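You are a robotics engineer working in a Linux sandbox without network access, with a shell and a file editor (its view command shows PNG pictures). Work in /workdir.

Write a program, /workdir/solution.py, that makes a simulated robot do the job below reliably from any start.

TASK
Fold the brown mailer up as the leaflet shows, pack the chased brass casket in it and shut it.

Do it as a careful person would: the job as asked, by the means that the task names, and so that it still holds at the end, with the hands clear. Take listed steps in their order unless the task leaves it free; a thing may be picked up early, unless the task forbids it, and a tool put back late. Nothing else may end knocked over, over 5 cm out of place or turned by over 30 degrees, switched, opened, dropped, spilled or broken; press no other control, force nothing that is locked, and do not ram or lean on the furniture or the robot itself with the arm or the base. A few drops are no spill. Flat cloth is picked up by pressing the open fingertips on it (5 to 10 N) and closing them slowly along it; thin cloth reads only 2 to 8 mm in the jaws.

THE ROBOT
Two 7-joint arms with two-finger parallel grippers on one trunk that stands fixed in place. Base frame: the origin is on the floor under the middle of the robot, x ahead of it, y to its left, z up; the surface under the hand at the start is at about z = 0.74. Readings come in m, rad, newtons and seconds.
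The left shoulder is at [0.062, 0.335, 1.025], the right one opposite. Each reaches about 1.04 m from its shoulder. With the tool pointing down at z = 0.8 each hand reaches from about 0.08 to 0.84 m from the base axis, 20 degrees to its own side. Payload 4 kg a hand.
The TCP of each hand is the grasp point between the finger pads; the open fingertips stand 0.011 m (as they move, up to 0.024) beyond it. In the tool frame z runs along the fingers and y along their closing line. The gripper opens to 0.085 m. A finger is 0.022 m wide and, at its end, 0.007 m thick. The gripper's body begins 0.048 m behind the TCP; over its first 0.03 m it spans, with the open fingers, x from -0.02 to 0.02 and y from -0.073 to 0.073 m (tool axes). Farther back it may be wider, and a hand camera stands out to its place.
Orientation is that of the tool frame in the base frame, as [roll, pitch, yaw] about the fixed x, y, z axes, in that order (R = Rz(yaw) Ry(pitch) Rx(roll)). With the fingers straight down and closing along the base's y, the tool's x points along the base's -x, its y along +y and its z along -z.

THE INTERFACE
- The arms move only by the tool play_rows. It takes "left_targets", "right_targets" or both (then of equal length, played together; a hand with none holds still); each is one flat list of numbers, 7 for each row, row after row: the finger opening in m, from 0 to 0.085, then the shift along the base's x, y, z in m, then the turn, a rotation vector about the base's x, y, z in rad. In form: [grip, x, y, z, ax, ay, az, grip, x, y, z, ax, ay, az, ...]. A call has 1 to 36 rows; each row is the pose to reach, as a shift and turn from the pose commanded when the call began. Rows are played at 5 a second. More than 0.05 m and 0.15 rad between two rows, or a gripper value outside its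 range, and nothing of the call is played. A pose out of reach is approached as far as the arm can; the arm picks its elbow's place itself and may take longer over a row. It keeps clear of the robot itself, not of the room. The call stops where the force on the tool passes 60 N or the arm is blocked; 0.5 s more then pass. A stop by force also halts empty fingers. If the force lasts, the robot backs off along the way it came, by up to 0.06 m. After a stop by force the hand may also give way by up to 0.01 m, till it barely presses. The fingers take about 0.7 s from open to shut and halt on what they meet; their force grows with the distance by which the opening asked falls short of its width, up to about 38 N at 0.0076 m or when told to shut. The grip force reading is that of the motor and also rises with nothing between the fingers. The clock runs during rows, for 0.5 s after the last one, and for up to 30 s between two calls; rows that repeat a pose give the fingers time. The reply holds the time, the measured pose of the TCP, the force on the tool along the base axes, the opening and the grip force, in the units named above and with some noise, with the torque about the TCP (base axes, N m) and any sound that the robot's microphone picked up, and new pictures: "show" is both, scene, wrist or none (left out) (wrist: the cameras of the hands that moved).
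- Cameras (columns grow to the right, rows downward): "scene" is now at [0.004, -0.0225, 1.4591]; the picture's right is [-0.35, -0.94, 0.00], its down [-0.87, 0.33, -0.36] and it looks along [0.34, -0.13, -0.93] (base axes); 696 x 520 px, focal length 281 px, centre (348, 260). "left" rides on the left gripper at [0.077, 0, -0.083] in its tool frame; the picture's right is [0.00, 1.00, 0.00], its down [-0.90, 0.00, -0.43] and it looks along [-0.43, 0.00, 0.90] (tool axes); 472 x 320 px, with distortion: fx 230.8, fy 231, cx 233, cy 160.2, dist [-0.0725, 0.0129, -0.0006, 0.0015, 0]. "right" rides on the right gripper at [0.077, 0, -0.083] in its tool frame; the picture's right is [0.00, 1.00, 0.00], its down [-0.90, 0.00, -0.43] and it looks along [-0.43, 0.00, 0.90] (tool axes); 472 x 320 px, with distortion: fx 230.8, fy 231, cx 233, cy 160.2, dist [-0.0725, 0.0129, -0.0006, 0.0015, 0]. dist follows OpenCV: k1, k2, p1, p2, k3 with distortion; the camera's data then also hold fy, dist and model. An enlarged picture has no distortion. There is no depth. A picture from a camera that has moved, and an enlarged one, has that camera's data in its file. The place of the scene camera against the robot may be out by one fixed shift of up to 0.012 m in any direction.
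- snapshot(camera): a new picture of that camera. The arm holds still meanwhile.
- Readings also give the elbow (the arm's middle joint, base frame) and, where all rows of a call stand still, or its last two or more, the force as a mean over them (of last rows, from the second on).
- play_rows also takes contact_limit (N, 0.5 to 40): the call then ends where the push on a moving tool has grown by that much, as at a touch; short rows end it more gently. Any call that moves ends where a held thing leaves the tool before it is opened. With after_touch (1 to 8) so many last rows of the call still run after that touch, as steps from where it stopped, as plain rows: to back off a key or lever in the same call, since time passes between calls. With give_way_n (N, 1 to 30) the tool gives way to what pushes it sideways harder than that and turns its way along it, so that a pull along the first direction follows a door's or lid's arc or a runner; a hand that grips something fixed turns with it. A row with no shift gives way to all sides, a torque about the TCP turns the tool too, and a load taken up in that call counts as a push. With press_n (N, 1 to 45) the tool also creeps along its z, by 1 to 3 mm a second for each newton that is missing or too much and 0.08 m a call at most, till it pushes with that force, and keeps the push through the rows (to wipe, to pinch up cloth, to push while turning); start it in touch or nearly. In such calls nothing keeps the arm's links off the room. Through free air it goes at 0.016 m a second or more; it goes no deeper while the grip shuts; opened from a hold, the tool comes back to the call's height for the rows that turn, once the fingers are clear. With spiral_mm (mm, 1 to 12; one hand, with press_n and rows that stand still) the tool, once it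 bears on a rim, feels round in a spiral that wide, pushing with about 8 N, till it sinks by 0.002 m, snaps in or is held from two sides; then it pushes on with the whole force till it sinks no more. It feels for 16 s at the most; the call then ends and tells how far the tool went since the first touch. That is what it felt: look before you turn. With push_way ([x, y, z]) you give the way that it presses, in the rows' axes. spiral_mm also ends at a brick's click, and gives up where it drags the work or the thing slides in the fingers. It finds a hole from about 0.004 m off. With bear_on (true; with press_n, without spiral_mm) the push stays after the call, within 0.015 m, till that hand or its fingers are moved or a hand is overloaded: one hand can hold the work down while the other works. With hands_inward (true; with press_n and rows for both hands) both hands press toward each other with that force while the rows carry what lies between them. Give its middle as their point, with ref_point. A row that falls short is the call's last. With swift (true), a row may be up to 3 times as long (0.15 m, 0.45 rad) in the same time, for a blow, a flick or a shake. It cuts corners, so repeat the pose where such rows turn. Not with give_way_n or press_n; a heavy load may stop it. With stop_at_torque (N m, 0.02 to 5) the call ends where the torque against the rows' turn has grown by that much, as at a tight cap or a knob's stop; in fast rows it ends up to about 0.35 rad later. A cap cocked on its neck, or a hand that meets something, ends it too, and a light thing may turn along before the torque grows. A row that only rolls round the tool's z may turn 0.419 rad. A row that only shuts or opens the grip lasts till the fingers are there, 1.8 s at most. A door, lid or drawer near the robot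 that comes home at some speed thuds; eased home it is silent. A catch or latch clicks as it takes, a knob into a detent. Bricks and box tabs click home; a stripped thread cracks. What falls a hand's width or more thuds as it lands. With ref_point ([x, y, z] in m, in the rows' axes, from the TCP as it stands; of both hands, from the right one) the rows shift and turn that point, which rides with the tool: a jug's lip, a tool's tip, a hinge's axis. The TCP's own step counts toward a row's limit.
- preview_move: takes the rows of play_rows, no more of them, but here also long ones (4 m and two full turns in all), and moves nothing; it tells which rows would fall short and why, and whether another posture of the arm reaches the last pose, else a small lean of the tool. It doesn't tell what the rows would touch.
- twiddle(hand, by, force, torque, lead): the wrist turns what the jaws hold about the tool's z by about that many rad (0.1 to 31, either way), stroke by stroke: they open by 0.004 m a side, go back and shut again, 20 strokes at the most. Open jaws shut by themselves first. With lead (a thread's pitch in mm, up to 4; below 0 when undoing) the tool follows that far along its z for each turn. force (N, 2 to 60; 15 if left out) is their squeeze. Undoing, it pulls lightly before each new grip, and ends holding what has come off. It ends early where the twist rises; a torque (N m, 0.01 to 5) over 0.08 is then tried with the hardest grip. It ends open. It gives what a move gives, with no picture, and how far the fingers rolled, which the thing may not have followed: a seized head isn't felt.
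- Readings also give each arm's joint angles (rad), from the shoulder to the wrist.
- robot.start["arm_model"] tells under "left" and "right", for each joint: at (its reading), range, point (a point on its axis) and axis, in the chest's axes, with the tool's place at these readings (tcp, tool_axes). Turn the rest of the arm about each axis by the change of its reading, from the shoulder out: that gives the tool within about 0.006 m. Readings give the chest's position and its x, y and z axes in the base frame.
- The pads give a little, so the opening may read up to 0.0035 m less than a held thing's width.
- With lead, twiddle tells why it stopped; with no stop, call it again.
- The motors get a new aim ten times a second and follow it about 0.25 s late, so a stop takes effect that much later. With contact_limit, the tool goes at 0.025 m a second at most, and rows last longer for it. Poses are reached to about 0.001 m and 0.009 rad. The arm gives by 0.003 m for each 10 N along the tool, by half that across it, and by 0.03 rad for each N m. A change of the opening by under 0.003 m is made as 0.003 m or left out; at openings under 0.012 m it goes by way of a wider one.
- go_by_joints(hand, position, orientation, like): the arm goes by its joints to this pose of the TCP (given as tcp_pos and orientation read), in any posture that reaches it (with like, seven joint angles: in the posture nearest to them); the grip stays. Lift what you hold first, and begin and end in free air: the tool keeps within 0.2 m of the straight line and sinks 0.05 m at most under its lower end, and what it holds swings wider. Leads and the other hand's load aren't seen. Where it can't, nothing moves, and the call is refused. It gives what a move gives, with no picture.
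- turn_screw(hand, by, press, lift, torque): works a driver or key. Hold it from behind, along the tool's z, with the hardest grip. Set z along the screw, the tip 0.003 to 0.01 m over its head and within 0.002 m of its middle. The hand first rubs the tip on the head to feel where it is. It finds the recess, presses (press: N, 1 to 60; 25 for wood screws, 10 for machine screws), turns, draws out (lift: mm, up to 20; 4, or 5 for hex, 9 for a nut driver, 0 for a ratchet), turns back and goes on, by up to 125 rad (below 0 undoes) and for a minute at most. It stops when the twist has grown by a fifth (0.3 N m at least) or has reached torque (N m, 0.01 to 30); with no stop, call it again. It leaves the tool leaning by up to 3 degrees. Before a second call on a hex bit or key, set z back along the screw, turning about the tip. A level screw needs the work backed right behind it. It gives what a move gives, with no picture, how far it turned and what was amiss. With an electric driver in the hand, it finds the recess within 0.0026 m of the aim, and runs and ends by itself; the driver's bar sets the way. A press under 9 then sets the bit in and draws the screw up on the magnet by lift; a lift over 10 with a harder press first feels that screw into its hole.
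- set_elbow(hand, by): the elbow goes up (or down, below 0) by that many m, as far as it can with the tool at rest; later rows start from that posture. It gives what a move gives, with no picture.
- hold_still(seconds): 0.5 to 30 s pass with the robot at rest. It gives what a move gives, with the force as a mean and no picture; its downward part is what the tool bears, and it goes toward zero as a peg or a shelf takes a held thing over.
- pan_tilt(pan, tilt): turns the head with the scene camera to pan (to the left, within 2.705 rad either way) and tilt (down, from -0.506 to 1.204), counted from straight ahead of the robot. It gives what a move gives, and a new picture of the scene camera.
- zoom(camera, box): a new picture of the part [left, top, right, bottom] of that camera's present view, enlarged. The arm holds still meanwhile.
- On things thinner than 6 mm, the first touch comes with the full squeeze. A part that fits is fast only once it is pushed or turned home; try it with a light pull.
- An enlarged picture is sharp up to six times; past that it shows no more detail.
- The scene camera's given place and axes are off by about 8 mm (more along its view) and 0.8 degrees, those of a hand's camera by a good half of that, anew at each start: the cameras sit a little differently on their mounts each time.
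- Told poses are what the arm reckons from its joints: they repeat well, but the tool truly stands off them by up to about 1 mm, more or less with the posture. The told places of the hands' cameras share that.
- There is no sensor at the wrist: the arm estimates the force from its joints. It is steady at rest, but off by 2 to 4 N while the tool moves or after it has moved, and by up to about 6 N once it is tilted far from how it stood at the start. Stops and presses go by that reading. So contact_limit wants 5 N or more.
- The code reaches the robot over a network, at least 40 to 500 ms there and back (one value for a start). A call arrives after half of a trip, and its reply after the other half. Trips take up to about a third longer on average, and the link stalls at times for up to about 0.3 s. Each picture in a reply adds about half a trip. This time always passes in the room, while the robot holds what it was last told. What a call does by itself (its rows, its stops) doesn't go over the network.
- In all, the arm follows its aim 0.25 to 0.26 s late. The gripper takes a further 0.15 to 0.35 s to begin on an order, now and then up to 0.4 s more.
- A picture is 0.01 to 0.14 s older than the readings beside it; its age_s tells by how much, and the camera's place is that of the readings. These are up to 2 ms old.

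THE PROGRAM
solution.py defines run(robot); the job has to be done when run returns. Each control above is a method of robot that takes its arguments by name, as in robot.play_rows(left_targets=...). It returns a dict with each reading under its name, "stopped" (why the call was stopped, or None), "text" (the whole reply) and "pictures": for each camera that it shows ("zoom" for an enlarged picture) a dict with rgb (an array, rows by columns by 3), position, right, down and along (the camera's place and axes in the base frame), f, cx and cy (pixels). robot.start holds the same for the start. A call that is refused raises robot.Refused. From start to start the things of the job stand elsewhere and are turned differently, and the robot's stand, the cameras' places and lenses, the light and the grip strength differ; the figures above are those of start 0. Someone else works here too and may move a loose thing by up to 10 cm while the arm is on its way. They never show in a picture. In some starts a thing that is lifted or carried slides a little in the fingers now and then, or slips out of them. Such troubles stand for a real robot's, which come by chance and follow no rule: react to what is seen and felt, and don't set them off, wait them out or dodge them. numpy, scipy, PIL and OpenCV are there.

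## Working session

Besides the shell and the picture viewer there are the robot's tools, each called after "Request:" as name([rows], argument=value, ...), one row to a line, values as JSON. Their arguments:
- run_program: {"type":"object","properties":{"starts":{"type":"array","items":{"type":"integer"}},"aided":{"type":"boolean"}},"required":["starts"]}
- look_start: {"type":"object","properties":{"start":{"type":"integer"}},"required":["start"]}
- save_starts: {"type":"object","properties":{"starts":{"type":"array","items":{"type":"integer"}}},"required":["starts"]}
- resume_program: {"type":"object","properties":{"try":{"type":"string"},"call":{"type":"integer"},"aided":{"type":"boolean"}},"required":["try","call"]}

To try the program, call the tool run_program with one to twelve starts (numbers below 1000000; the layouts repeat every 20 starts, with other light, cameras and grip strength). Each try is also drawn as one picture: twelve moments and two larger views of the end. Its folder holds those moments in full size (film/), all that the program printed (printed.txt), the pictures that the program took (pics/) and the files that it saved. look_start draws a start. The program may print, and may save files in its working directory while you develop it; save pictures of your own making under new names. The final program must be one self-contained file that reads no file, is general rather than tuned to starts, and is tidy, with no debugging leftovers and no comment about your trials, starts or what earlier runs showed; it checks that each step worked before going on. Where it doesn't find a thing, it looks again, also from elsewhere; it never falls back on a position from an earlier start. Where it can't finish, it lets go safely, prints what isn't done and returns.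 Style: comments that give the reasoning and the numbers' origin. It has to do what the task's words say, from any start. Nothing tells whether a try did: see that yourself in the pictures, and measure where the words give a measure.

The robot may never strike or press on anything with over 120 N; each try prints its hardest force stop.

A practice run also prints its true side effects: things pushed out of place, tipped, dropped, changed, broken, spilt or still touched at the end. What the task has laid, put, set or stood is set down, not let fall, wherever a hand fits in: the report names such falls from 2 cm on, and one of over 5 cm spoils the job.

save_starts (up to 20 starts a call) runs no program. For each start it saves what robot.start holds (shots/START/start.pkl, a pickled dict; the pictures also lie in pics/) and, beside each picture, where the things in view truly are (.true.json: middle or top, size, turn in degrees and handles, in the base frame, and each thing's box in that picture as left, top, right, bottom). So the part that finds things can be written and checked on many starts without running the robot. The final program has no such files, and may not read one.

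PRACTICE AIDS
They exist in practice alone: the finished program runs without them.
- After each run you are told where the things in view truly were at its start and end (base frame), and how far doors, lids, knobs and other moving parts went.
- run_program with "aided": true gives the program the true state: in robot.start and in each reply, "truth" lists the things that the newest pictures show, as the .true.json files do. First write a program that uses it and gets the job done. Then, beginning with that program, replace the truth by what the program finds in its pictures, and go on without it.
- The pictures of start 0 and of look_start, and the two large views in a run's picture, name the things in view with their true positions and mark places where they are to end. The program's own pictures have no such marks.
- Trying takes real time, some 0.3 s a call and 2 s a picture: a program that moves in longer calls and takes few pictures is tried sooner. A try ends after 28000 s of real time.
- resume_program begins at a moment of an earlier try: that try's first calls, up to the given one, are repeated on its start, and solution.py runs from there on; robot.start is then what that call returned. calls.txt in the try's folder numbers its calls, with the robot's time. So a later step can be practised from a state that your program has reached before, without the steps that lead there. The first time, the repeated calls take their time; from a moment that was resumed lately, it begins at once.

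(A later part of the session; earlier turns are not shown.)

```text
truly, parts that move: brown mailer left lid wing turns from 90 (shut) to 0 (open) degrees: 0 at the start, -1.3 to 172 on the way, 100.6 at the end; brown mailer left back ear turns from 90 (shut) to 0 (open) degrees: 0 at the start, -18.4 to 139.7 on the way, 89.5 at the end; brown mailer right wall top turns from 90 (shut) to 0 (open) degrees: 0 at the start, 0 to 98.2 on the way, 93.2 at the end; brown mailer right inner wall turns from 90 (shut) to 0 (open) degrees: 0 at the start, -1.5 to 109.3 on the way, 86.1 at the end; brown mailer right outer wall turns from 90 (shut) to 0 (open) degrees: -0 at the start, -0 to 90.4 on the way, 89.5 at the end; brown mailer right back ear turns from 90 (shut) to 0 (open) degrees: 0 at the start, -18.4 to 145.4 on the way, 89.5 at the end; brown mailer left inner wall turns from 90 (shut) to 0 (open) degrees: 0 at the start, 0 to 108.1 on the way, 85.6 at the end; brown mailer left wall top turns from 90 (shut) to 0 (open) degrees: 0 at the start, 0 to 99.5 on the way, 93.6 at the end
The mailer is folded, packed and shut.

start 125: the program ran to its end; ended at 760 s after 341 calls; force stops 0; side effects: none; picture: runs/063_start125/film.png
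truly, at the start (base frame, m): brown mailer middle [0.431, -0.103, 0.741], turned -76.0 degrees; chased brass casket middle [0.408, 0.206, 0.756], turned -35.0 degrees; brown mailer inside top [0.435, -0.102, 0.743], turned -76.0 degrees; brown mailer left inner wall middle [0.386, 0.077, 0.741], turned to 0.0 degrees (shut 90.0, open 0.0); brown mailer right inner wall middle [0.476, -0.282, 0.741], turned to 0.0 degrees (shut 90.0, open 0.0); brown mailer right wall top middle [0.469, -0.252, 0.741], turned to 0.0 degrees (shut 90.0, open 0.0); brown mailer right outer wall middle [0.461, -0.221, 0.741], turned to -0.0 degrees (shut 90.0, open 0.0); brown mailer left wall top middle [0.394, 0.047, 0.741], turned to 0.0 degrees (shut 90.0, open 0.0); brown mailer right front ear middle [0.38, -0.232, 0.741], turned to -0.0 degrees (shut 90.0, open 0.0); brown mailer left back ear middle [0.482, 0.027, 0.741], turned to 0.0 degrees (shut 90.0, open 0.0); brown mailer left outer wall middle [0.402, 0.016, 0.741], turned to -0.0 degrees (shut 90.0, open 0.0); brown mailer right back ear middle [0.538, -0.193, 0.741], turned to 0.0 degrees (shut 90.0, open 0.0); brown mailer left lid wing middle [0.565, 0.037, 0.741], turned to 0.0 degrees (shut 90.0, open 0.0); brown mailer left front ear middle [0.325, -0.012, 0.741], turned to -0.0 degrees (shut 90.0, open 0.0); brown mailer right lid wing middle [0.616, -0.162, 0.741], turned to 0.0 degrees (shut 90.0, open 0.0); brown mailer front wall middle [0.352, -0.123, 0.741], turned to 0.0 degrees (shut 90.0, open 0.0)
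truly, at the end (base frame, m): brown mailer middle [0.473, -0.134, 0.741], turned -84.0 degrees; chased brass casket middle [0.467, -0.135, 0.759], turned -85.0 degrees; brown mailer inside top [0.477, -0.134, 0.743], turned -84.0 degrees; brown mailer left wall top middle [0.463, -0.044, 0.798], turned to 93.4 degrees (shut 90.0, open 0.0); brown mailer right wall top middle [0.482, -0.224, 0.798], turned to 92.5 degrees (shut 90.0, open 0.0); brown mailer left outer wall middle [0.463, -0.041, 0.77], turned to 89.5 degrees (shut 90.0, open 0.0); brown mailer right front ear middle [0.452, -0.227, 0.769], turned to 89.5 degrees (shut 90.0, open 0.0); brown mailer right outer wall middle [0.482, -0.227, 0.77], turned to 89.5 degrees (shut 90.0, open 0.0); brown mailer left inner wall middle [0.464, -0.048, 0.77], turned to 85.9 degrees (shut 90.0, open 0.0); brown mailer left back ear middle [0.493, -0.041, 0.768], turned to 89.5 degrees (shut 90.0, open 0.0); brown mailer left front ear middle [0.433, -0.048, 0.769], turned to 89.5 degrees (shut 90.0, open 0.0); brown mailer left lid wing middle [0.465, -0.057, 0.776], turned to 101.7 degrees (shut 90.0, open 0.0); brown mailer right inner wall middle [0.482, -0.22, 0.77], turned to 86.8 degrees (shut 90.0, open 0.0); brown mailer right lid wing middle [0.482, -0.211, 0.776], turned to 101.6 degrees (shut 90.0, open 0.0); brown mailer right back ear middle [0.512, -0.221, 0.768], turned to 89.5 degrees (shut 90.0, open 0.0); brown mailer lid middle [0.473, -0.134, 0.796], turned to 91.5 degrees (shut 90.0, open 0.0)
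truly, parts that move: brown mailer left inner wall turns from 90 (shut) to 0 (open) degrees: 0 at the start, -1.4 to 105.7 on the way, 85.9 at the end; brown mailer right inner wall turns from 90 (shut) to 0 (open) degrees: 0 at the start, -1.5 to 108.8 on the way, 86.8 at the end; brown mailer right wall top turns from 90 (shut) to 0 (open) degrees: 0 at the start, 0 to 95.1 on the way, 92.5 at the end; brown mailer right outer wall turns from 90 (shut) to 0 (open) degrees: -0 at the start, -0 to 90.4 on the way, 89.5 at the end; brown mailer left wall top turns from 90 (shut) to 0 (open) degrees: 0 at the start, 0 to 99.5 on the way, 93.4 at the end; brown mailer right front ear turns from 90 (shut) to 0 (open) degrees: -0 at the start, -23.1 to 145.4 on the way, 89.5 at the end; brown mailer left back ear turns from 90 (shut) to 0 (open) degrees: 0 at the start, -14.2 to 144 on the way, 89.5 at the end; brown mailer left outer wall turns from 90 (shut) to 0 (open) degrees: -0 at the start, -0 to 90.5 on the way, 89.5 at the end
The mailer is folded, packed and shut.

start 126: the program ran to its end; ended at 797 s after 350 calls; force stops 0; side effects: none; picture: runs/063_start126/film.png
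truly, at the start (base frame, m): brown mailer middle [0.4, -0.114, 0.741], turned -117.0 degrees; chased brass casket middle [0.464, 0.247, 0.756], turned 113.0 degrees; brown mailer inside top [0.403, -0.116, 0.743], turned -117.0 degrees; brown mailer left inner wall middle [0.482, 0.052, 0.741], turned to 0.0 degrees (shut 90.0, open 0.0); brown mailer left wall top middle [0.469, 0.024, 0.741], turned to 0.0 degrees (shut 90.0, open 0.0); brown mailer left outer wall middle [0.454, -0.005, 0.741], turned to -0.0 degrees (shut 90.0, open 0.0); brown mailer left front ear middle [0.378, 0.024, 0.741], turned to -0.0 degrees (shut 90.0, open 0.0); brown mailer left back ear middle [0.523, -0.049, 0.741], turned to 0.0 degrees (shut 90.0, open 0.0); brown mailer back wall middle [0.474, -0.151, 0.741], turned to -0.0 degrees (shut 90.0, open 0.0); brown mailer right back ear middle [0.421, -0.252, 0.741], turned to 0.0 degrees (shut 90.0, open 0.0); brown mailer right outer wall middle [0.345, -0.223, 0.741], turned to -0.0 degrees (shut 90.0, open 0.0); brown mailer lid middle [0.546, -0.187, 0.741], turned to -0.0 degrees (shut 90.0, open 0.0); brown mailer right wall top middle [0.331, -0.252, 0.741], turned to 0.0 degrees (shut 90.0, open 0.0); brown mailer right lid wing middle [0.501, -0.279, 0.741], turned to 0.0 degrees (shut 90.0, open 0.0); brown mailer front wall middle [0.326, -0.077, 0.741], turned to 0.0 degrees (shut 90.0, open 0.0); brown mailer right front ear middle [0.276, -0.179, 0.741], turned to -0.0 degrees (shut 90.0, open 0.0)
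truly, at the end (base frame, m): brown mailer middle [0.469, -0.136, 0.741], turned -88.0 degrees; chased brass casket middle [0.464, -0.136, 0.759], turned 92.0 degrees; brown mailer inside top [0.473, -0.136, 0.743], turned -88.0 degrees; brown mailer left wall top middle [0.466, -0.046, 0.798], turned to 93.4 degrees (shut 90.0, open 0.0); brown mailer right wall top middle [0.472, -0.227, 0.798], turned to 92.8 degrees (shut 90.0, open 0.0); brown mailer left outer wall middle [0.466, -0.043, 0.77], turned to 89.5 degrees (shut 90.0, open 0.0); brown mailer right outer wall middle [0.472, -0.23, 0.77], turned to 89.5 degrees (shut 90.0, open 0.0); brown mailer left front ear middle [0.435, -0.047, 0.769], turned to 89.5 degrees (shut 90.0, open 0.0); brown mailer left inner wall middle [0.466, -0.05, 0.77], turned to 85.9 degrees (shut 90.0, open 0.0); brown mailer right inner wall middle [0.472, -0.223, 0.77], turned to 86.5 degrees (shut 90.0, open 0.0); brown mailer left lid wing middle [0.467, -0.059, 0.776], turned to 101.7 degrees (shut 90.0, open 0.0); brown mailer right lid wing middle [0.472, -0.214, 0.776], turned to 101.6 degrees (shut 90.0, open 0.0); brown mailer left back ear middle [0.496, -0.045, 0.768], turned to 89.5 degrees (shut 90.0, open 0.0); brown mailer lid middle [0.469, -0.136, 0.796], turned to 91.5 degrees (shut 90.0, open 0.0); brown mailer front wall middle [0.415, -0.138, 0.77], turned to 89.4 degrees (shut 90.0, open 0.0); brown mailer tuck flap middle [0.418, -0.138, 0.769], turned to 88.0 degrees (shut 90.0, open 0.0)
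truly, parts that move: brown mailer left inner wall turns from 90 (shut) to 0 (open) degrees: 0 at the start, -1.5 to 106.8 on the way, 85.9 at the end; brown mailer left wall top turns from 90 (shut) to 0 (open) degrees: 0 at the start, 0 to 99.5 on the way, 93.4 at the end; brown mailer left outer wall turns from 90 (shut) to 0 (open) degrees: -0 at the start, -0 to 90.5 on the way, 89.5 at the end; brown mailer left front ear turns from 90 (shut) to 0 (open) degrees: -0 at the start, -26.2 to 145.5 on the way, 89.5 at the end; brown mailer left back ear turns from 90 (shut) to 0 (open) degrees: 0 at the start, -19.2 to 140.4 on the way, 89.5 at the end; brown mailer back wall turns from 90 (shut) to 0 (open) degrees: -0 at the start, -1 to 143.2 on the way, 91 at the end; brown mailer right back ear turns from 90 (shut) to 0 (open) degrees: 0 at the start, -19.2 to 144.1 on the way, 89.5 at the end; brown mailer right outer wall turns from 90 (shut) to 0 (open) degrees: -0 at the start, -0 to 90.4 on the way, 89.5 at the end
The mailer is folded, packed and shut.
```

```bash
cd /workdir; for d in runs/063_start*; do echo "$(basename $d) joints-moves: $(grep go_by_joints $d/calls.txt | awk '{printf "%s ", $1}') of $(wc -l < $d/calls.txt)"; done; python3 - <<'E'
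from PIL import Image
import glob
fs=sorted(glob.glob('/workdir/runs/063_start*'))
print(sorted(glob.glob(fs[0]+'/film/*'))[-4:], Image.open(fs[0]+'/film.png').size)
E
```

```text
063_start120 joints-moves: 1 2 360 361  of 366
063_start121 joints-moves: 1 2 328 329  of 334
063_start122 joints-moves: 1 2 340 341  of 346
063_start123 joints-moves: 1 2 334 335  of 340
063_start124 joints-moves: 1 2 335 336  of 341
063_start125 joints-moves: 1 2 335 336  of 341
063_start126 joints-moves: 1 2 344 345  of 350
063_start135 joints-moves: 1 2 335 336  of 341
063_start136 joints-moves: 1 2 326 327  of 332
063_start138 joints-moves: 1 2 323 324  of 329
['/workdir/runs/063_start120/film/08_475s.png', '/workdir/runs/063_start120/film/09_656s.png', '/workdir/runs/063_start120/film/10_729s.png', '/workdir/runs/063_start120/film/11_819s.png'] (1280, 1000)
```

```bash
cd /workdir; cat > dev/ends.py <<'E'
from PIL import Image, ImageDraw
import glob,sys
fs=sorted(glob.glob(f'/workdir/runs/{sys.argv[1]}_start*')); ims=[]
for f in fs:
    im=Image.open(sorted(glob.glob(f+'/film/*'))[-1]).convert('RGB'); im=im.resize((400,400*im.height//im.width)); ImageDraw.Draw(im).text((5,5),f[-3:],fill='yellow'); ims.append(im)
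w,h=ims[0].size; M=Image.new('RGB',(w*4,h*((len(ims)+3)//4)))
for k,i in enumerate(ims): M.paste(i,(k%4*w,k//4*h))
M.save(f'/workdir/pics/ends{sys.argv[1]}.png')
E
python3 dev/ends.py 063
```

```text
(no output)
```

View /workdir/pics/ends063.png

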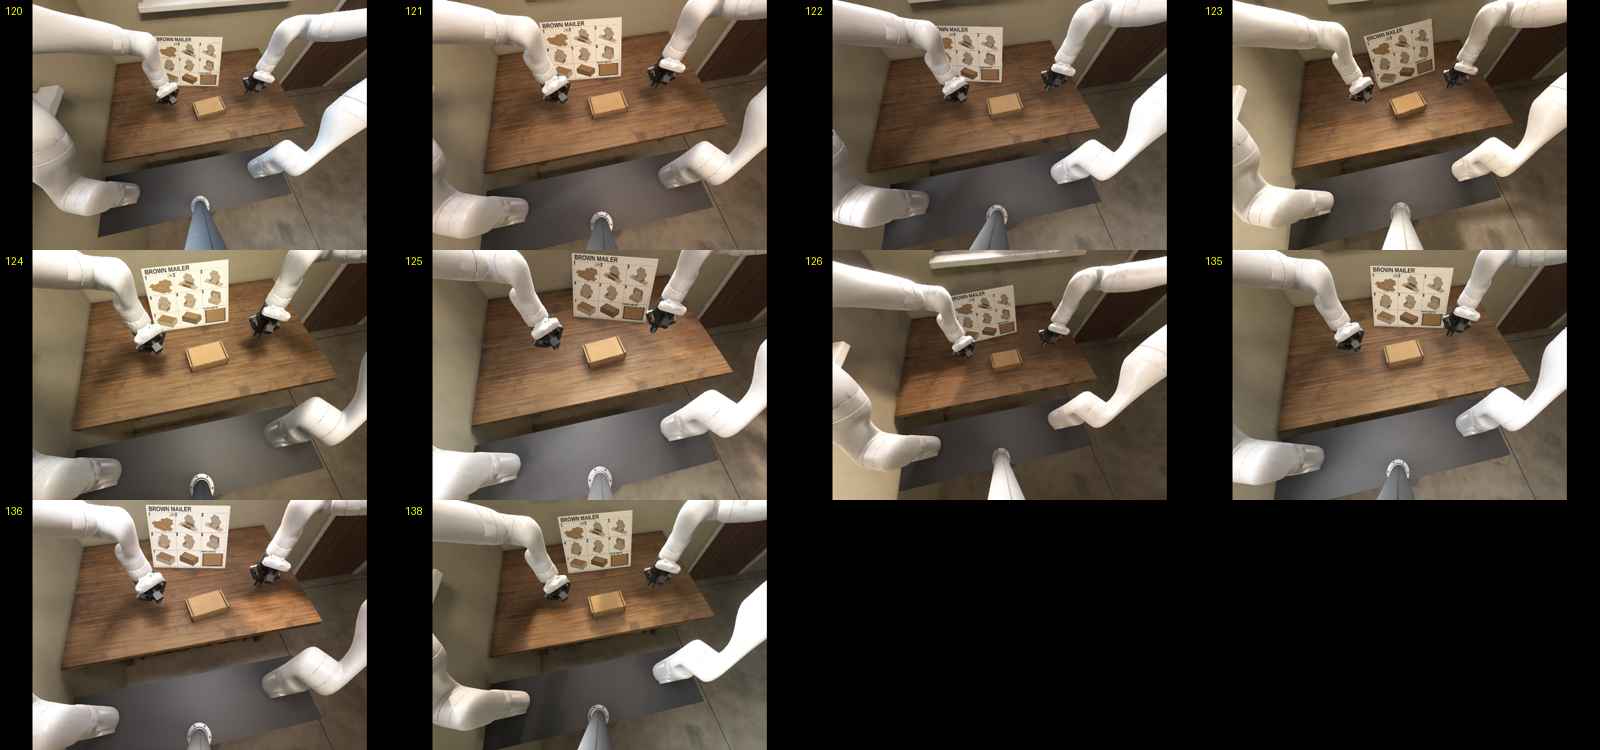

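Request:
run_program(starts=[127,128,129,130,131,132,133,134,137,139])

```text
start 127: the program ran to its end; ended at 778 s after 339 calls; force stops 0; side effects: none; picture: runs/064_start127/film.png
truly, at the start (base frame, m): brown mailer middle [0.389, -0.129, 0.741], turned -99.0 degrees; chased brass casket middle [0.429, 0.223, 0.756], turned 130.0 degrees; brown mailer inside top [0.393, -0.13, 0.743], turned -99.0 degrees; brown mailer right back ear middle [0.452, -0.254, 0.741], turned to 0.0 degrees (shut 90.0, open 0.0); brown mailer right lid wing middle [0.535, -0.256, 0.741], turned to 0.0 degrees (shut 90.0, open 0.0); brown mailer left inner wall middle [0.417, 0.054, 0.741], turned to 0.0 degrees (shut 90.0, open 0.0); brown mailer right outer wall middle [0.37, -0.25, 0.741], turned to -0.0 degrees (shut 90.0, open 0.0); brown mailer right wall top middle [0.365, -0.281, 0.741], turned to 0.0 degrees (shut 90.0, open 0.0); brown mailer right inner wall middle [0.36, -0.312, 0.741], turned to 0.0 degrees (shut 90.0, open 0.0); brown mailer left wall top middle [0.412, 0.023, 0.741], turned to 0.0 degrees (shut 90.0, open 0.0); brown mailer back wall middle [0.471, -0.142, 0.741], turned to -0.0 degrees (shut 90.0, open 0.0); brown mailer lid middle [0.55, -0.154, 0.741], turned to -0.0 degrees (shut 90.0, open 0.0); brown mailer left back ear middle [0.486, -0.03, 0.741], turned to 0.0 degrees (shut 90.0, open 0.0); brown mailer left outer wall middle [0.408, -0.009, 0.741], turned to -0.0 degrees (shut 90.0, open 0.0); brown mailer tuck flap middle [0.627, -0.166, 0.741], turned to -0.0 degrees (shut 90.0, open 0.0); brown mailer right front ear middle [0.291, -0.229, 0.741], turned to -0.0 degrees (shut 90.0, open 0.0)
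truly, at the end (base frame, m): brown mailer middle [0.465, -0.138, 0.741], turned -88.0 degrees; chased brass casket middle [0.46, -0.138, 0.759], turned 92.0 degrees; brown mailer inside top [0.469, -0.138, 0.743], turned -88.0 degrees; brown mailer right wall top middle [0.468, -0.228, 0.798], turned to 92.8 degrees (shut 90.0, open 0.0); brown mailer left wall top middle [0.463, -0.048, 0.798], turned to 93.9 degrees (shut 90.0, open 0.0); brown mailer right outer wall middle [0.468, -0.232, 0.77], turned to 89.5 degrees (shut 90.0, open 0.0); brown mailer left outer wall middle [0.463, -0.045, 0.77], turned to 89.5 degrees (shut 90.0, open 0.0); brown mailer left front ear middle [0.432, -0.049, 0.769], turned to 89.5 degrees (shut 90.0, open 0.0); brown mailer right inner wall middle [0.468, -0.225, 0.77], turned to 86.5 degrees (shut 90.0, open 0.0); brown mailer left inner wall middle [0.463, -0.052, 0.77], turned to 85.4 degrees (shut 90.0, open 0.0); brown mailer right lid wing middle [0.468, -0.216, 0.776], turned to 101.7 degrees (shut 90.0, open 0.0); brown mailer left lid wing middle [0.464, -0.06, 0.776], turned to 101.7 degrees (shut 90.0, open 0.0); brown mailer left back ear middle [0.493, -0.047, 0.768], turned to 89.5 degrees (shut 90.0, open 0.0); brown mailer lid middle [0.466, -0.138, 0.796], turned to 91.5 degrees (shut 90.0, open 0.0); brown mailer front wall middle [0.411, -0.14, 0.77], turned to 89.4 degrees (shut 90.0, open 0.0); brown mailer tuck flap middle [0.414, -0.14, 0.769], turned to 88.0 degrees (shut 90.0, open 0.0)
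truly, parts that move: brown mailer right back ear turns from 90 (shut) to 0 (open) degrees: 0 at the start, -15.8 to 143.6 on the way, 89.5 at the end; brown mailer right lid wing turns from 90 (shut) to 0 (open) degrees: 0 at the start, -1 to 172 on the way, 101.7 at the end; brown mailer left inner wall turns from 90 (shut) to 0 (open) degrees: 0 at the start, -1.5 to 105.9 on the way, 85.4 at the end; brown mailer right outer wall turns from 90 (shut) to 0 (open) degrees: -0 at the start, -0 to 90.4 on the way, 89.5 at the end; brown mailer right wall top turns from 90 (shut) to 0 (open) degrees: 0 at the start, 0 to 98.5 on the way, 92.8 at the end; brown mailer right inner wall turns from 90 (shut) to 0 (open) degrees: 0 at the start, -1.5 to 105.9 on the way, 86.5 at the end; brown mailer left wall top turns from 90 (shut) to 0 (open) degrees: 0 at the start, 0 to 99.5 on the way, 93.9 at the end; brown mailer back wall turns from 90 (shut) to 0 (open) degrees: -0 at the start, -1.1 to 142.1 on the way, 91 at the end
The mailer is folded, packed and shut.

start 128: the program ran to its end; ended at 761 s after 368 calls; force stops 0; side effects: none; picture: runs/064_start128/film.png
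truly, at the start (base frame, m): brown mailer middle [0.346, -0.039, 0.741], turned -82.0 degrees; chased brass casket middle [0.355, 0.221, 0.756], turned -42.0 degrees; brown mailer inside top [0.35, -0.038, 0.743], turned -82.0 degrees; brown mailer right lid wing middle [0.523, -0.118, 0.741], turned to 0.0 degrees (shut 90.0, open 0.0); brown mailer right back ear middle [0.442, -0.14, 0.741], turned to 0.0 degrees (shut 90.0, open 0.0); brown mailer right wall top middle [0.368, -0.191, 0.741], turned to 0.0 degrees (shut 90.0, open 0.0); brown mailer right inner wall middle [0.372, -0.222, 0.741], turned to 0.0 degrees (shut 90.0, open 0.0); brown mailer right outer wall middle [0.363, -0.16, 0.741], turned to -0.0 degrees (shut 90.0, open 0.0); brown mailer lid middle [0.508, -0.016, 0.741], turned to -0.0 degrees (shut 90.0, open 0.0); brown mailer back wall middle [0.428, -0.027, 0.741], turned to -0.0 degrees (shut 90.0, open 0.0); brown mailer tuck flap middle [0.584, -0.005, 0.741], turned to -0.0 degrees (shut 90.0, open 0.0); brown mailer left lid wing middle [0.494, 0.086, 0.741], turned to 0.0 degrees (shut 90.0, open 0.0); brown mailer left back ear middle [0.411, 0.085, 0.741], turned to 0.0 degrees (shut 90.0, open 0.0); brown mailer right front ear middle [0.282, -0.163, 0.741], turned to -0.0 degrees (shut 90.0, open 0.0); leaflet middle [0.733, 0.029, 0.873], turned -69.0 degrees; brown mailer left inner wall middle [0.32, 0.145, 0.741], turned to 0.0 degrees (shut 90.0, open 0.0)
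truly, at the end (base frame, m): brown mailer middle [0.474, -0.137, 0.741], turned -85.0 degrees; chased brass casket middle [0.468, -0.139, 0.759], turned -85.0 degrees; brown mailer inside top [0.478, -0.137, 0.743], turned -85.0 degrees; brown mailer left wall top middle [0.466, -0.047, 0.798], turned to 93.7 degrees (shut 90.0, open 0.0); brown mailer right wall top middle [0.482, -0.227, 0.798], turned to 92.8 degrees (shut 90.0, open 0.0); brown mailer left outer wall middle [0.465, -0.044, 0.77], turned to 89.5 degrees (shut 90.0, open 0.0); brown mailer right outer wall middle [0.482, -0.23, 0.77], turned to 89.5 degrees (shut 90.0, open 0.0); brown mailer left inner wall middle [0.466, -0.051, 0.77], turned to 85.6 degrees (shut 90.0, open 0.0); brown mailer left front ear middle [0.435, -0.05, 0.769], turned to 89.5 degrees (shut 90.0, open 0.0); brown mailer left back ear middle [0.495, -0.045, 0.768], turned to 89.5 degrees (shut 90.0, open 0.0); brown mailer right inner wall middle [0.481, -0.223, 0.77], turned to 86.4 degrees (shut 90.0, open 0.0); brown mailer left lid wing middle [0.467, -0.06, 0.776], turned to 101.6 degrees (shut 90.0, open 0.0); brown mailer right lid wing middle [0.481, -0.215, 0.776], turned to 101.5 degrees (shut 90.0, open 0.0); brown mailer right back ear middle [0.511, -0.224, 0.768], turned to 89.5 degrees (shut 90.0, open 0.0); brown mailer lid middle [0.474, -0.137, 0.796], turned to 91.5 degrees (shut 90.0, open 0.0); brown mailer front wall middle [0.42, -0.142, 0.77], turned to 89.4 degrees (shut 90.0, open 0.0)
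truly, parts that move: brown mailer right lid wing turns from 90 (shut) to 0 (open) degrees: 0 at the start, -1.4 to 172 on the way, 101.5 at the end; brown mailer right back ear turns from 90 (shut) to 0 (open) degrees: 0 at the start, -16.7 to 143.7 on the way, 89.5 at the end; brown mailer right wall top turns from 90 (shut) to 0 (open) degrees: 0 at the start, 0 to 97.4 on the way, 92.8 at the end; brown mailer right inner wall turns from 90 (shut) to 0 (open) degrees: 0 at the start, -1.5 to 110 on the way, 86.4 at the end; brown mailer right outer wall turns from 90 (shut) to 0 (open) degrees: -0 at the start, -0 to 90.4 on the way, 89.5 at the end; brown mailer lid turns from 90 (shut) to 0 (open) degrees: -0 at the start, -64.1 to 91.5 on the way, 91.5 at the end; brown mailer back wall turns from 90 (shut) to 0 (open) degrees: -0 at the start, -1.2 to 142.3 on the way, 91 at the end; brown mailer tuck flap turns from 90 (shut) to 0 (open) degrees: -0 at the start, -0 to 103.2 on the way, 88 at the end
The mailer is folded, packed and shut.

start 129: the program ran to its end; ended at 908 s after 352 calls; force stops 0; side effects: none; picture: runs/064_start129/film.png
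truly, at the start (base frame, m): brown mailer middle [0.422, -0.143, 0.741], turned -120.0 degrees; chased brass casket middle [0.473, 0.155, 0.756], turned 142.0 degrees; brown mailer inside top [0.425, -0.145, 0.743], turned -120.0 degrees; brown mailer right lid wing middle [0.513, -0.314, 0.741], turned to 0.0 degrees (shut 90.0, open 0.0); brown mailer lid middle [0.564, -0.224, 0.741], turned to -0.0 degrees (shut 90.0, open 0.0); brown mailer tuck flap middle [0.63, -0.263, 0.741], turned to -0.0 degrees (shut 90.0, open 0.0); brown mailer right back ear middle [0.436, -0.282, 0.741], turned to 0.0 degrees (shut 90.0, open 0.0); brown mailer back wall middle [0.494, -0.184, 0.741], turned to -0.0 degrees (shut 90.0, open 0.0); brown mailer left inner wall middle [0.514, 0.018, 0.741], turned to 0.0 degrees (shut 90.0, open 0.0); brown mailer left wall top middle [0.499, -0.01, 0.741], turned to 0.0 degrees (shut 90.0, open 0.0); brown mailer left outer wall middle [0.483, -0.037, 0.741], turned to -0.0 degrees (shut 90.0, open 0.0); brown mailer right outer wall middle [0.361, -0.249, 0.741], turned to -0.0 degrees (shut 90.0, open 0.0); brown mailer left lid wing middle [0.615, -0.136, 0.741], turned to 0.0 degrees (shut 90.0, open 0.0); brown mailer right wall top middle [0.345, -0.276, 0.741], turned to 0.0 degrees (shut 90.0, open 0.0); brown mailer left front ear middle [0.408, -0.004, 0.741], turned to -0.0 degrees (shut 90.0, open 0.0); brown mailer left back ear middle [0.549, -0.085, 0.741], turned to 0.0 degrees (shut 90.0, open 0.0)
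truly, at the end (base frame, m): brown mailer middle [0.47, -0.171, 0.741], turned -86.0 degrees; chased brass casket middle [0.464, -0.173, 0.759], turned 93.0 degrees; brown mailer inside top [0.474, -0.17, 0.743], turned -86.0 degrees; brown mailer left wall top middle [0.465, -0.081, 0.798], turned to 93.4 degrees (shut 90.0, open 0.0); brown mailer right wall top middle [0.476, -0.261, 0.798], turned to 92.8 degrees (shut 90.0, open 0.0); brown mailer left outer wall middle [0.464, -0.077, 0.77], turned to 89.5 degrees (shut 90.0, open 0.0); brown mailer right outer wall middle [0.477, -0.264, 0.77], turned to 89.5 degrees (shut 90.0, open 0.0); brown mailer left front ear middle [0.434, -0.083, 0.769], turned to 89.5 degrees (shut 90.0, open 0.0); brown mailer right inner wall middle [0.476, -0.257, 0.77], turned to 86.4 degrees (shut 90.0, open 0.0); brown mailer left inner wall middle [0.465, -0.084, 0.77], turned to 85.9 degrees (shut 90.0, open 0.0); brown mailer right lid wing middle [0.476, -0.248, 0.776], turned to 102.0 degrees (shut 90.0, open 0.0); brown mailer left lid wing middle [0.466, -0.093, 0.776], turned to 102.0 degrees (shut 90.0, open 0.0); brown mailer left back ear middle [0.494, -0.079, 0.768], turned to 89.5 degrees (shut 90.0, open 0.0); brown mailer right back ear middle [0.506, -0.259, 0.768], turned to 89.5 degrees (shut 90.0, open 0.0); brown mailer lid middle [0.471, -0.171, 0.796], turned to 91.5 degrees (shut 90.0, open 0.0); brown mailer front wall middle [0.416, -0.174, 0.77], turned to 89.4 degrees (shut 90.0, open 0.0)
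truly, parts that move: brown mailer right lid wing turns from 90 (shut) to 0 (open) degrees: 0 at the start, -1.5 to 172 on the way, 102 at the end; brown mailer lid turns from 90 (shut) to 0 (open) degrees: -0 at the start, -65.2 to 91.5 on the way, 91.5 at the end; brown mailer tuck flap turns from 90 (shut) to 0 (open) degrees: -0 at the start, -0.1 to 104.8 on the way, 88 at the end; brown mailer right back ear turns from 90 (shut) to 0 (open) degrees: 0 at the start, -17.3 to 143.3 on the way, 89.5 at the end; brown mailer back wall turns from 90 (shut) to 0 (open) degrees: -0 at the start, -1.1 to 142.5 on the way, 91 at the end; brown mailer left inner wall turns from 90 (shut) to 0 (open) degrees: 0 at the start, -1.5 to 101.9 on the way, 85.9 at the end; brown mailer left wall top turns from 90 (shut) to 0 (open) degrees: 0 at the start, 0 to 99.4 on the way, 93.4 at the end; brown mailer left outer wall turns from 90 (shut) to 0 (open) degrees: -0 at the start, -0 to 90.5 on the way, 89.5 at the end
The mailer is folded, packed and shut.

start 130: the program ran to its end; ended at 768 s after 346 calls; force stops 0; side effects: none; picture: runs/064_start130/film.png
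truly, at the start (base frame, m): brown mailer middle [0.433, -0.209, 0.741], turned -65.0 degrees; chased brass casket middle [0.51, 0.154, 0.756], turned -97.0 degrees; brown mailer inside top [0.436, -0.207, 0.743], turned -65.0 degrees; brown mailer right outer wall middle [0.484, -0.319, 0.741], turned to -0.0 degrees (shut 90.0, open 0.0); brown mailer right wall top middle [0.498, -0.348, 0.741], turned to 0.0 degrees (shut 90.0, open 0.0); brown mailer right front ear middle [0.407, -0.346, 0.741], turned to -0.0 degrees (shut 90.0, open 0.0); brown mailer right inner wall middle [0.511, -0.376, 0.741], turned to 0.0 degrees (shut 90.0, open 0.0); brown mailer left inner wall middle [0.354, -0.041, 0.741], turned to 0.0 degrees (shut 90.0, open 0.0); brown mailer left lid wing middle [0.537, -0.046, 0.741], turned to 0.0 degrees (shut 90.0, open 0.0); brown mailer left back ear middle [0.458, -0.071, 0.741], turned to 0.0 degrees (shut 90.0, open 0.0); brown mailer right back ear middle [0.554, -0.277, 0.741], turned to 0.0 degrees (shut 90.0, open 0.0); brown mailer left wall top middle [0.367, -0.069, 0.741], turned to 0.0 degrees (shut 90.0, open 0.0); brown mailer front wall middle [0.358, -0.244, 0.741], turned to 0.0 degrees (shut 90.0, open 0.0); brown mailer left outer wall middle [0.381, -0.098, 0.741], turned to -0.0 degrees (shut 90.0, open 0.0); brown mailer back wall middle [0.507, -0.174, 0.741], turned to -0.0 degrees (shut 90.0, open 0.0); brown mailer right lid wing middle [0.625, -0.232, 0.741], turned to 0.0 degrees (shut 90.0, open 0.0)
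truly, at the end (base frame, m): brown mailer middle [0.473, -0.166, 0.741], turned -84.0 degrees; chased brass casket middle [0.467, -0.165, 0.759], turned -84.0 degrees; brown mailer inside top [0.477, -0.166, 0.743], turned -84.0 degrees; brown mailer right wall top middle [0.482, -0.256, 0.798], turned to 92.8 degrees (shut 90.0, open 0.0); brown mailer left wall top middle [0.463, -0.077, 0.798], turned to 93.2 degrees (shut 90.0, open 0.0); brown mailer right front ear middle [0.451, -0.259, 0.769], turned to 89.5 degrees (shut 90.0, open 0.0); brown mailer right outer wall middle [0.482, -0.259, 0.77], turned to 89.5 degrees (shut 90.0, open 0.0); brown mailer left outer wall middle [0.463, -0.073, 0.77], turned to 89.5 degrees (shut 90.0, open 0.0); brown mailer right inner wall middle [0.481, -0.252, 0.77], turned to 86.4 degrees (shut 90.0, open 0.0); brown mailer left inner wall middle [0.464, -0.08, 0.77], turned to 86.1 degrees (shut 90.0, open 0.0); brown mailer right lid wing middle [0.481, -0.244, 0.776], turned to 101.6 degrees (shut 90.0, open 0.0); brown mailer left front ear middle [0.433, -0.08, 0.769], turned to 89.5 degrees (shut 90.0, open 0.0); brown mailer left back ear middle [0.493, -0.074, 0.768], turned to 89.5 degrees (shut 90.0, open 0.0); brown mailer left lid wing middle [0.465, -0.089, 0.776], turned to 101.6 degrees (shut 90.0, open 0.0); brown mailer right back ear middle [0.511, -0.253, 0.768], turned to 89.5 degrees (shut 90.0, open 0.0); brown mailer lid middle [0.473, -0.166, 0.796], turned to 91.5 degrees (shut 90.0, open 0.0)
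truly, parts that move: brown mailer right outer wall turns from 90 (shut) to 0 (open) degrees: -0 at the start, -0 to 90.4 on the way, 89.5 at the end; brown mailer right wall top turns from 90 (shut) to 0 (open) degrees: 0 at the start, 0 to 98.2 on the way, 92.8 at the end; brown mailer right front ear turns from 90 (shut) to 0 (open) degrees: -0 at the start, -27.9 to 146.4 on the way, 89.5 at the end; brown mailer right inner wall turns from 90 (shut) to 0 (open) degrees: 0 at the start, -1.5 to 108.9 on the way, 86.4 at the end; brown mailer left inner wall turns from 90 (shut) to 0 (open) degrees: 0 at the start, -1.4 to 109.1 on the way, 86.1 at the end; brown mailer left lid wing turns from 90 (shut) to 0 (open) degrees: 0 at the start, -1.2 to 172 on the way, 101.6 at the end; brown mailer left back ear turns from 90 (shut) to 0 (open) degrees: 0 at the start, -15.9 to 140.4 on the way, 89.5 at the end; brown mailer right back ear turns from 90 (shut) to 0 (open) degrees: 0 at the start, -15.9 to 143.8 on the way, 89.5 at the end
The mailer is folded, packed and shut.

start 131: the program ran to its end; ended at 722 s after 335 calls; force stops 0; side effects: none; picture: runs/064_start131/film.png
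truly, at the start (base frame, m): brown mailer middle [0.425, -0.164, 0.741], turned -101.0 degrees; chased brass casket middle [0.441, 0.222, 0.756], turned 111.0 degrees; brown mailer inside top [0.429, -0.165, 0.743], turned -101.0 degrees; brown mailer right lid wing middle [0.567, -0.295, 0.741], turned to 0.0 degrees (shut 90.0, open 0.0); brown mailer right back ear middle [0.484, -0.29, 0.741], turned to 0.0 degrees (shut 90.0, open 0.0); brown mailer right wall top middle [0.396, -0.315, 0.741], turned to 0.0 degrees (shut 90.0, open 0.0); brown mailer right outer wall middle [0.402, -0.284, 0.741], turned to -0.0 degrees (shut 90.0, open 0.0); brown mailer right inner wall middle [0.391, -0.346, 0.741], turned to 0.0 degrees (shut 90.0, open 0.0); brown mailer lid middle [0.586, -0.194, 0.741], turned to -0.0 degrees (shut 90.0, open 0.0); brown mailer back wall middle [0.506, -0.179, 0.741], turned to -0.0 degrees (shut 90.0, open 0.0); brown mailer tuck flap middle [0.661, -0.208, 0.741], turned to -0.0 degrees (shut 90.0, open 0.0); brown mailer left inner wall middle [0.459, 0.018, 0.741], turned to 0.0 degrees (shut 90.0, open 0.0); brown mailer right front ear middle [0.324, -0.26, 0.741], turned to -0.0 degrees (shut 90.0, open 0.0); leaflet middle [0.802, -0.213, 0.873], turned -106.0 degrees; brown mailer left wall top middle [0.454, -0.013, 0.741], turned to 0.0 degrees (shut 90.0, open 0.0); brown mailer left lid wing middle [0.605, -0.093, 0.741], turned to 0.0 degrees (shut 90.0, open 0.0)
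truly, at the end (base frame, m): brown mailer middle [0.471, -0.131, 0.741], turned -89.0 degrees; chased brass casket middle [0.463, -0.13, 0.759], turned 91.0 degrees; brown mailer inside top [0.475, -0.131, 0.743], turned -89.0 degrees; brown mailer left wall top middle [0.469, -0.041, 0.798], turned to 93.5 degrees (shut 90.0, open 0.0); brown mailer right wall top middle [0.473, -0.221, 0.798], turned to 93.1 degrees (shut 90.0, open 0.0); brown mailer left outer wall middle [0.469, -0.037, 0.77], turned to 89.5 degrees (shut 90.0, open 0.0); brown mailer right outer wall middle [0.473, -0.224, 0.77], turned to 89.5 degrees (shut 90.0, open 0.0); brown mailer left front ear middle [0.438, -0.041, 0.769], turned to 89.5 degrees (shut 90.0, open 0.0); brown mailer left inner wall middle [0.469, -0.044, 0.77], turned to 85.8 degrees (shut 90.0, open 0.0); brown mailer right inner wall middle [0.473, -0.217, 0.77], turned to 86.2 degrees (shut 90.0, open 0.0); brown mailer left lid wing middle [0.47, -0.053, 0.776], turned to 101.6 degrees (shut 90.0, open 0.0); brown mailer right lid wing middle [0.473, -0.209, 0.776], turned to 101.5 degrees (shut 90.0, open 0.0); brown mailer left back ear middle [0.499, -0.04, 0.768], turned to 89.5 degrees (shut 90.0, open 0.0); brown mailer lid middle [0.471, -0.131, 0.796], turned to 91.5 degrees (shut 90.0, open 0.0); brown mailer front wall middle [0.417, -0.132, 0.77], turned to 89.4 degrees (shut 90.0, open 0.0); brown mailer tuck flap middle [0.42, -0.132, 0.769], turned to 88.0 degrees (shut 90.0, open 0.0)
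truly, parts that move: brown mailer right lid wing turns from 90 (shut) to 0 (open) degrees: 0 at the start, -1 to 172 on the way, 101.5 at the end; brown mailer right back ear turns from 90 (shut) to 0 (open) degrees: 0 at the start, -13.7 to 142.8 on the way, 89.5 at the end; brown mailer right wall top turns from 90 (shut) to 0 (open) degrees: 0 at the start, 0 to 98.3 on the way, 93.1 at the end; brown mailer right outer wall turns from 90 (shut) to 0 (open) degrees: -0 at the start, -0 to 90.4 on the way, 89.5 at the end; brown mailer right inner wall turns from 90 (shut) to 0 (open) degrees: 0 at the start, -1.5 to 107.1 on the way, 86.2 at the end; brown mailer lid turns from 90 (shut) to 0 (open) degrees: -0 at the start, -63.8 to 91.5 on the way, 91.5 at the end; brown mailer back wall turns from 90 (shut) to 0 (open) degrees: -0 at the start, -1.1 to 141.3 on the way, 91 at the end; brown mailer tuck flap turns from 90 (shut) to 0 (open) degrees: -0 at the start, -0 to 102.9 on the way, 88 at the end
The mailer is folded, packed and shut.

start 132: the program ran to its end; ended at 818 s after 347 calls; force stops 0; side effects: none; picture: runs/064_start132/film.png
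truly, at the start (base frame, m): brown mailer middle [0.465, -0.12, 0.741], turned -109.0 degrees; chased brass casket middle [0.531, 0.255, 0.756], turned -119.0 degrees; brown mailer inside top [0.468, -0.121, 0.743], turned -109.0 degrees; brown mailer right back ear middle [0.504, -0.254, 0.741], turned to 0.0 degrees (shut 90.0, open 0.0); brown mailer back wall middle [0.543, -0.147, 0.741], turned to -0.0 degrees (shut 90.0, open 0.0); brown mailer right outer wall middle [0.425, -0.236, 0.741], turned to -0.0 degrees (shut 90.0, open 0.0); brown mailer right lid wing middle [0.587, -0.271, 0.741], turned to 0.0 degrees (shut 90.0, open 0.0); brown mailer lid middle [0.619, -0.173, 0.741], turned to -0.0 degrees (shut 90.0, open 0.0); brown mailer right wall top middle [0.415, -0.266, 0.741], turned to 0.0 degrees (shut 90.0, open 0.0); brown mailer right inner wall middle [0.405, -0.295, 0.741], turned to 0.0 degrees (shut 90.0, open 0.0); brown mailer right front ear middle [0.351, -0.201, 0.741], turned to -0.0 degrees (shut 90.0, open 0.0); brown mailer front wall middle [0.387, -0.093, 0.741], turned to 0.0 degrees (shut 90.0, open 0.0); brown mailer left back ear middle [0.578, -0.039, 0.741], turned to 0.0 degrees (shut 90.0, open 0.0); brown mailer tuck flap middle [0.692, -0.198, 0.741], turned to -0.0 degrees (shut 90.0, open 0.0); brown mailer left lid wing middle [0.653, -0.076, 0.741], turned to 0.0 degrees (shut 90.0, open 0.0); brown mailer left outer wall middle [0.504, -0.005, 0.741], turned to -0.0 degrees (shut 90.0, open 0.0)
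truly, at the end (base frame, m): brown mailer middle [0.471, -0.138, 0.741], turned -88.0 degrees; chased brass casket middle [0.464, -0.139, 0.759], turned -88.0 degrees; brown mailer inside top [0.475, -0.138, 0.743], turned -88.0 degrees; brown mailer right wall top middle [0.475, -0.228, 0.798], turned to 92.8 degrees (shut 90.0, open 0.0); brown mailer left wall top middle [0.467, -0.048, 0.798], turned to 92.9 degrees (shut 90.0, open 0.0); brown mailer right outer wall middle [0.475, -0.231, 0.77], turned to 89.5 degrees (shut 90.0, open 0.0); brown mailer left outer wall middle [0.467, -0.044, 0.77], turned to 89.5 degrees (shut 90.0, open 0.0); brown mailer left front ear middle [0.436, -0.049, 0.769], turned to 89.5 degrees (shut 90.0, open 0.0); brown mailer right inner wall middle [0.474, -0.224, 0.77], turned to 86.4 degrees (shut 90.0, open 0.0); brown mailer left inner wall middle [0.467, -0.051, 0.77], turned to 86.4 degrees (shut 90.0, open 0.0); brown mailer right lid wing middle [0.475, -0.215, 0.776], turned to 101.7 degrees (shut 90.0, open 0.0); brown mailer left lid wing middle [0.468, -0.06, 0.776], turned to 101.9 degrees (shut 90.0, open 0.0); brown mailer left back ear middle [0.497, -0.046, 0.768], turned to 89.5 degrees (shut 90.0, open 0.0); brown mailer lid middle [0.471, -0.138, 0.796], turned to 91.5 degrees (shut 90.0, open 0.0); brown mailer front wall middle [0.416, -0.14, 0.77], turned to 89.4 degrees (shut 90.0, open 0.0); brown mailer tuck flap middle [0.419, -0.14, 0.769], turned to 88.0 degrees (shut 90.0, open 0.0)
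truly, parts that move: brown mailer right back ear turns from 90 (shut) to 0 (open) degrees: 0 at the start, -13.5 to 142.6 on the way, 89.5 at the end; brown mailer back wall turns from 90 (shut) to 0 (open) degrees: -0 at the start, -1 to 141.2 on the way, 91 at the end; brown mailer right outer wall turns from 90 (shut) to 0 (open) degrees: -0 at the start, -0 to 90.4 on the way, 89.5 at the end; brown mailer right lid wing turns from 90 (shut) to 0 (open) degrees: 0 at the start, -1.3 to 172 on the way, 101.7 at the end; brown mailer lid turns from 90 (shut) to 0 (open) degrees: -0 at the start, -61.9 to 91.5 on the way, 91.5 at the end; brown mailer right wall top turns from 90 (shut) to 0 (open) degrees: 0 at the start, 0 to 97.7 on the way, 92.8 at the end; brown mailer right inner wall turns from 90 (shut) to 0 (open) degrees: 0 at the start, -1.5 to 107 on the way, 86.4 at the end; brown mailer right front ear turns from 90 (shut) to 0 (open) degrees: -0 at the start, -27.9 to 146.2 on the way, 89.5 at the end
The mailer is folded, packed and shut.

start 133: the program ran to its end; ended at 991 s after 378 calls; force stops 0; side effects: none; picture: runs/064_start133/film.png
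truly, at the start (base frame, m): brown mailer middle [0.444, -0.134, 0.741], turned -101.0 degrees; chased brass casket middle [0.419, 0.208, 0.756], turned 87.0 degrees; brown mailer inside top [0.448, -0.134, 0.743], turned -101.0 degrees; brown mailer right back ear middle [0.501, -0.261, 0.741], turned to 0.0 degrees (shut 90.0, open 0.0); brown mailer right outer wall middle [0.42, -0.253, 0.741], turned to -0.0 degrees (shut 90.0, open 0.0); brown mailer right wall top middle [0.414, -0.285, 0.741], turned to 0.0 degrees (shut 90.0, open 0.0); brown mailer right inner wall middle [0.408, -0.315, 0.741], turned to 0.0 degrees (shut 90.0, open 0.0); brown mailer right lid wing middle [0.585, -0.267, 0.741], turned to 0.0 degrees (shut 90.0, open 0.0); brown mailer right front ear middle [0.342, -0.229, 0.741], turned to -0.0 degrees (shut 90.0, open 0.0); brown mailer back wall middle [0.525, -0.15, 0.741], turned to -0.0 degrees (shut 90.0, open 0.0); brown mailer left inner wall middle [0.48, 0.048, 0.741], turned to 0.0 degrees (shut 90.0, open 0.0); brown mailer lid middle [0.604, -0.166, 0.741], turned to -0.0 degrees (shut 90.0, open 0.0); brown mailer left wall top middle [0.474, 0.017, 0.741], turned to 0.0 degrees (shut 90.0, open 0.0); brown mailer front wall middle [0.363, -0.118, 0.741], turned to 0.0 degrees (shut 90.0, open 0.0); brown mailer left front ear middle [0.386, -0.006, 0.741], turned to -0.0 degrees (shut 90.0, open 0.0); brown mailer left outer wall middle [0.468, -0.014, 0.741], turned to -0.0 degrees (shut 90.0, open 0.0)
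truly, at the end (base frame, m): brown mailer middle [0.471, -0.14, 0.741], turned -86.0 degrees; chased brass casket middle [0.467, -0.142, 0.759], turned 94.0 degrees; brown mailer inside top [0.475, -0.14, 0.743], turned -86.0 degrees; brown mailer left wall top middle [0.465, -0.05, 0.798], turned to 93.1 degrees (shut 90.0, open 0.0); brown mailer right wall top middle [0.477, -0.23, 0.798], turned to 93.1 degrees (shut 90.0, open 0.0); brown mailer left outer wall middle [0.465, -0.047, 0.77], turned to 89.5 degrees (shut 90.0, open 0.0); brown mailer right front ear middle [0.446, -0.232, 0.769], turned to 89.5 degrees (shut 90.0, open 0.0); brown mailer right outer wall middle [0.477, -0.233, 0.77], turned to 89.5 degrees (shut 90.0, open 0.0); brown mailer left front ear middle [0.435, -0.052, 0.769], turned to 89.5 degrees (shut 90.0, open 0.0); brown mailer left inner wall middle [0.466, -0.054, 0.77], turned to 86.2 degrees (shut 90.0, open 0.0); brown mailer right inner wall middle [0.477, -0.226, 0.77], turned to 86.2 degrees (shut 90.0, open 0.0); brown mailer left lid wing middle [0.467, -0.063, 0.776], turned to 102.1 degrees (shut 90.0, open 0.0); brown mailer left back ear middle [0.495, -0.048, 0.768], turned to 89.5 degrees (shut 90.0, open 0.0); brown mailer right lid wing middle [0.477, -0.218, 0.776], turned to 102.0 degrees (shut 90.0, open 0.0); brown mailer right back ear middle [0.507, -0.228, 0.768], turned to 89.5 degrees (shut 90.0, open 0.0); brown mailer lid middle [0.472, -0.14, 0.796], turned to 91.5 degrees (shut 90.0, open 0.0)
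truly, parts that move: brown mailer right back ear turns from 90 (shut) to 0 (open) degrees: 0 at the start, -17.4 to 142.2 on the way, 89.5 at the end; brown mailer right outer wall turns from 90 (shut) to 0 (open) degrees: -0 at the start, -0 to 90.4 on the way, 89.5 at the end; brown mailer right wall top turns from 90 (shut) to 0 (open) degrees: 0 at the start, 0 to 99.2 on the way, 93.1 at the end; brown mailer right inner wall turns from 90 (shut) to 0 (open) degrees: 0 at the start, -0.4 to 100.8 on the way, 86.2 at the end; brown mailer right lid wing turns from 90 (shut) to 0 (open) degrees: 0 at the start, -1.3 to 172 on the way, 102 at the end; brown mailer right front ear turns from 90 (shut) to 0 (open) degrees: -0 at the start, -26.8 to 148.3 on the way, 89.5 at the end; brown mailer back wall turns from 90 (shut) to 0 (open) degrees: -0 at the start, -1.1 to 142.6 on the way, 91 at the end; brown mailer left inner wall turns from 90 (shut) to 0 (open) degrees: 0 at the start, -1.6 to 108.3 on the way, 86.2 at the end
The mailer is folded, packed and shut.

start 134: the program ran to its end; ended at 746 s after 340 calls; force stops 0; side effects: none; picture: runs/064_start134/film.png
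truly, at the start (base frame, m): brown mailer middle [0.382, -0.059, 0.741], turned -61.0 degrees; chased brass casket middle [0.394, 0.219, 0.756], turned -38.0 degrees; brown mailer inside top [0.385, -0.057, 0.743], turned -61.0 degrees; brown mailer right inner wall middle [0.472, -0.22, 0.741], turned to 0.0 degrees (shut 90.0, open 0.0); brown mailer right wall top middle [0.457, -0.193, 0.741], turned to 0.0 degrees (shut 90.0, open 0.0); brown mailer right outer wall middle [0.441, -0.165, 0.741], turned to -0.0 degrees (shut 90.0, open 0.0); brown mailer right back ear middle [0.508, -0.118, 0.741], turned to 0.0 degrees (shut 90.0, open 0.0); brown mailer left lid wing middle [0.474, 0.111, 0.741], turned to 0.0 degrees (shut 90.0, open 0.0); brown mailer right front ear middle [0.367, -0.198, 0.741], turned to -0.0 degrees (shut 90.0, open 0.0); brown mailer right lid wing middle [0.575, -0.068, 0.741], turned to 0.0 degrees (shut 90.0, open 0.0); brown mailer left back ear middle [0.397, 0.08, 0.741], turned to 0.0 degrees (shut 90.0, open 0.0); brown mailer tuck flap middle [0.591, 0.059, 0.741], turned to -0.0 degrees (shut 90.0, open 0.0); leaflet middle [0.769, -0.156, 0.873], turned -105.0 degrees; brown mailer back wall middle [0.454, -0.018, 0.741], turned to -0.0 degrees (shut 90.0, open 0.0); brown mailer lid middle [0.524, 0.021, 0.741], turned to -0.0 degrees (shut 90.0, open 0.0); brown mailer front wall middle [0.31, -0.099, 0.741], turned to 0.0 degrees (shut 90.0, open 0.0)
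truly, at the end (base frame, m): brown mailer middle [0.468, -0.133, 0.741], turned -87.0 degrees; chased brass casket middle [0.462, -0.134, 0.759], turned -87.0 degrees; brown mailer inside top [0.472, -0.133, 0.743], turned -87.0 degrees; brown mailer right wall top middle [0.473, -0.223, 0.798], turned to 92.7 degrees (shut 90.0, open 0.0); brown mailer left wall top middle [0.463, -0.043, 0.798], turned to 93.9 degrees (shut 90.0, open 0.0); brown mailer right outer wall middle [0.473, -0.227, 0.77], turned to 89.5 degrees (shut 90.0, open 0.0); brown mailer left outer wall middle [0.463, -0.04, 0.77], turned to 89.5 degrees (shut 90.0, open 0.0); brown mailer left front ear middle [0.433, -0.045, 0.769], turned to 89.5 degrees (shut 90.0, open 0.0); brown mailer right inner wall middle [0.473, -0.22, 0.77], turned to 86.5 degrees (shut 90.0, open 0.0); brown mailer left inner wall middle [0.463, -0.047, 0.77], turned to 85.3 degrees (shut 90.0, open 0.0); brown mailer right lid wing middle [0.473, -0.211, 0.776], turned to 101.6 degrees (shut 90.0, open 0.0); brown mailer left lid wing middle [0.465, -0.056, 0.776], turned to 101.6 degrees (shut 90.0, open 0.0); brown mailer left back ear middle [0.493, -0.042, 0.768], turned to 89.5 degrees (shut 90.0, open 0.0); brown mailer right back ear middle [0.503, -0.222, 0.768], turned to 89.5 degrees (shut 90.0, open 0.0); brown mailer lid middle [0.469, -0.133, 0.796], turned to 91.5 degrees (shut 90.0, open 0.0); brown mailer front wall middle [0.414, -0.136, 0.77], turned to 89.4 degrees (shut 90.0, open 0.0)
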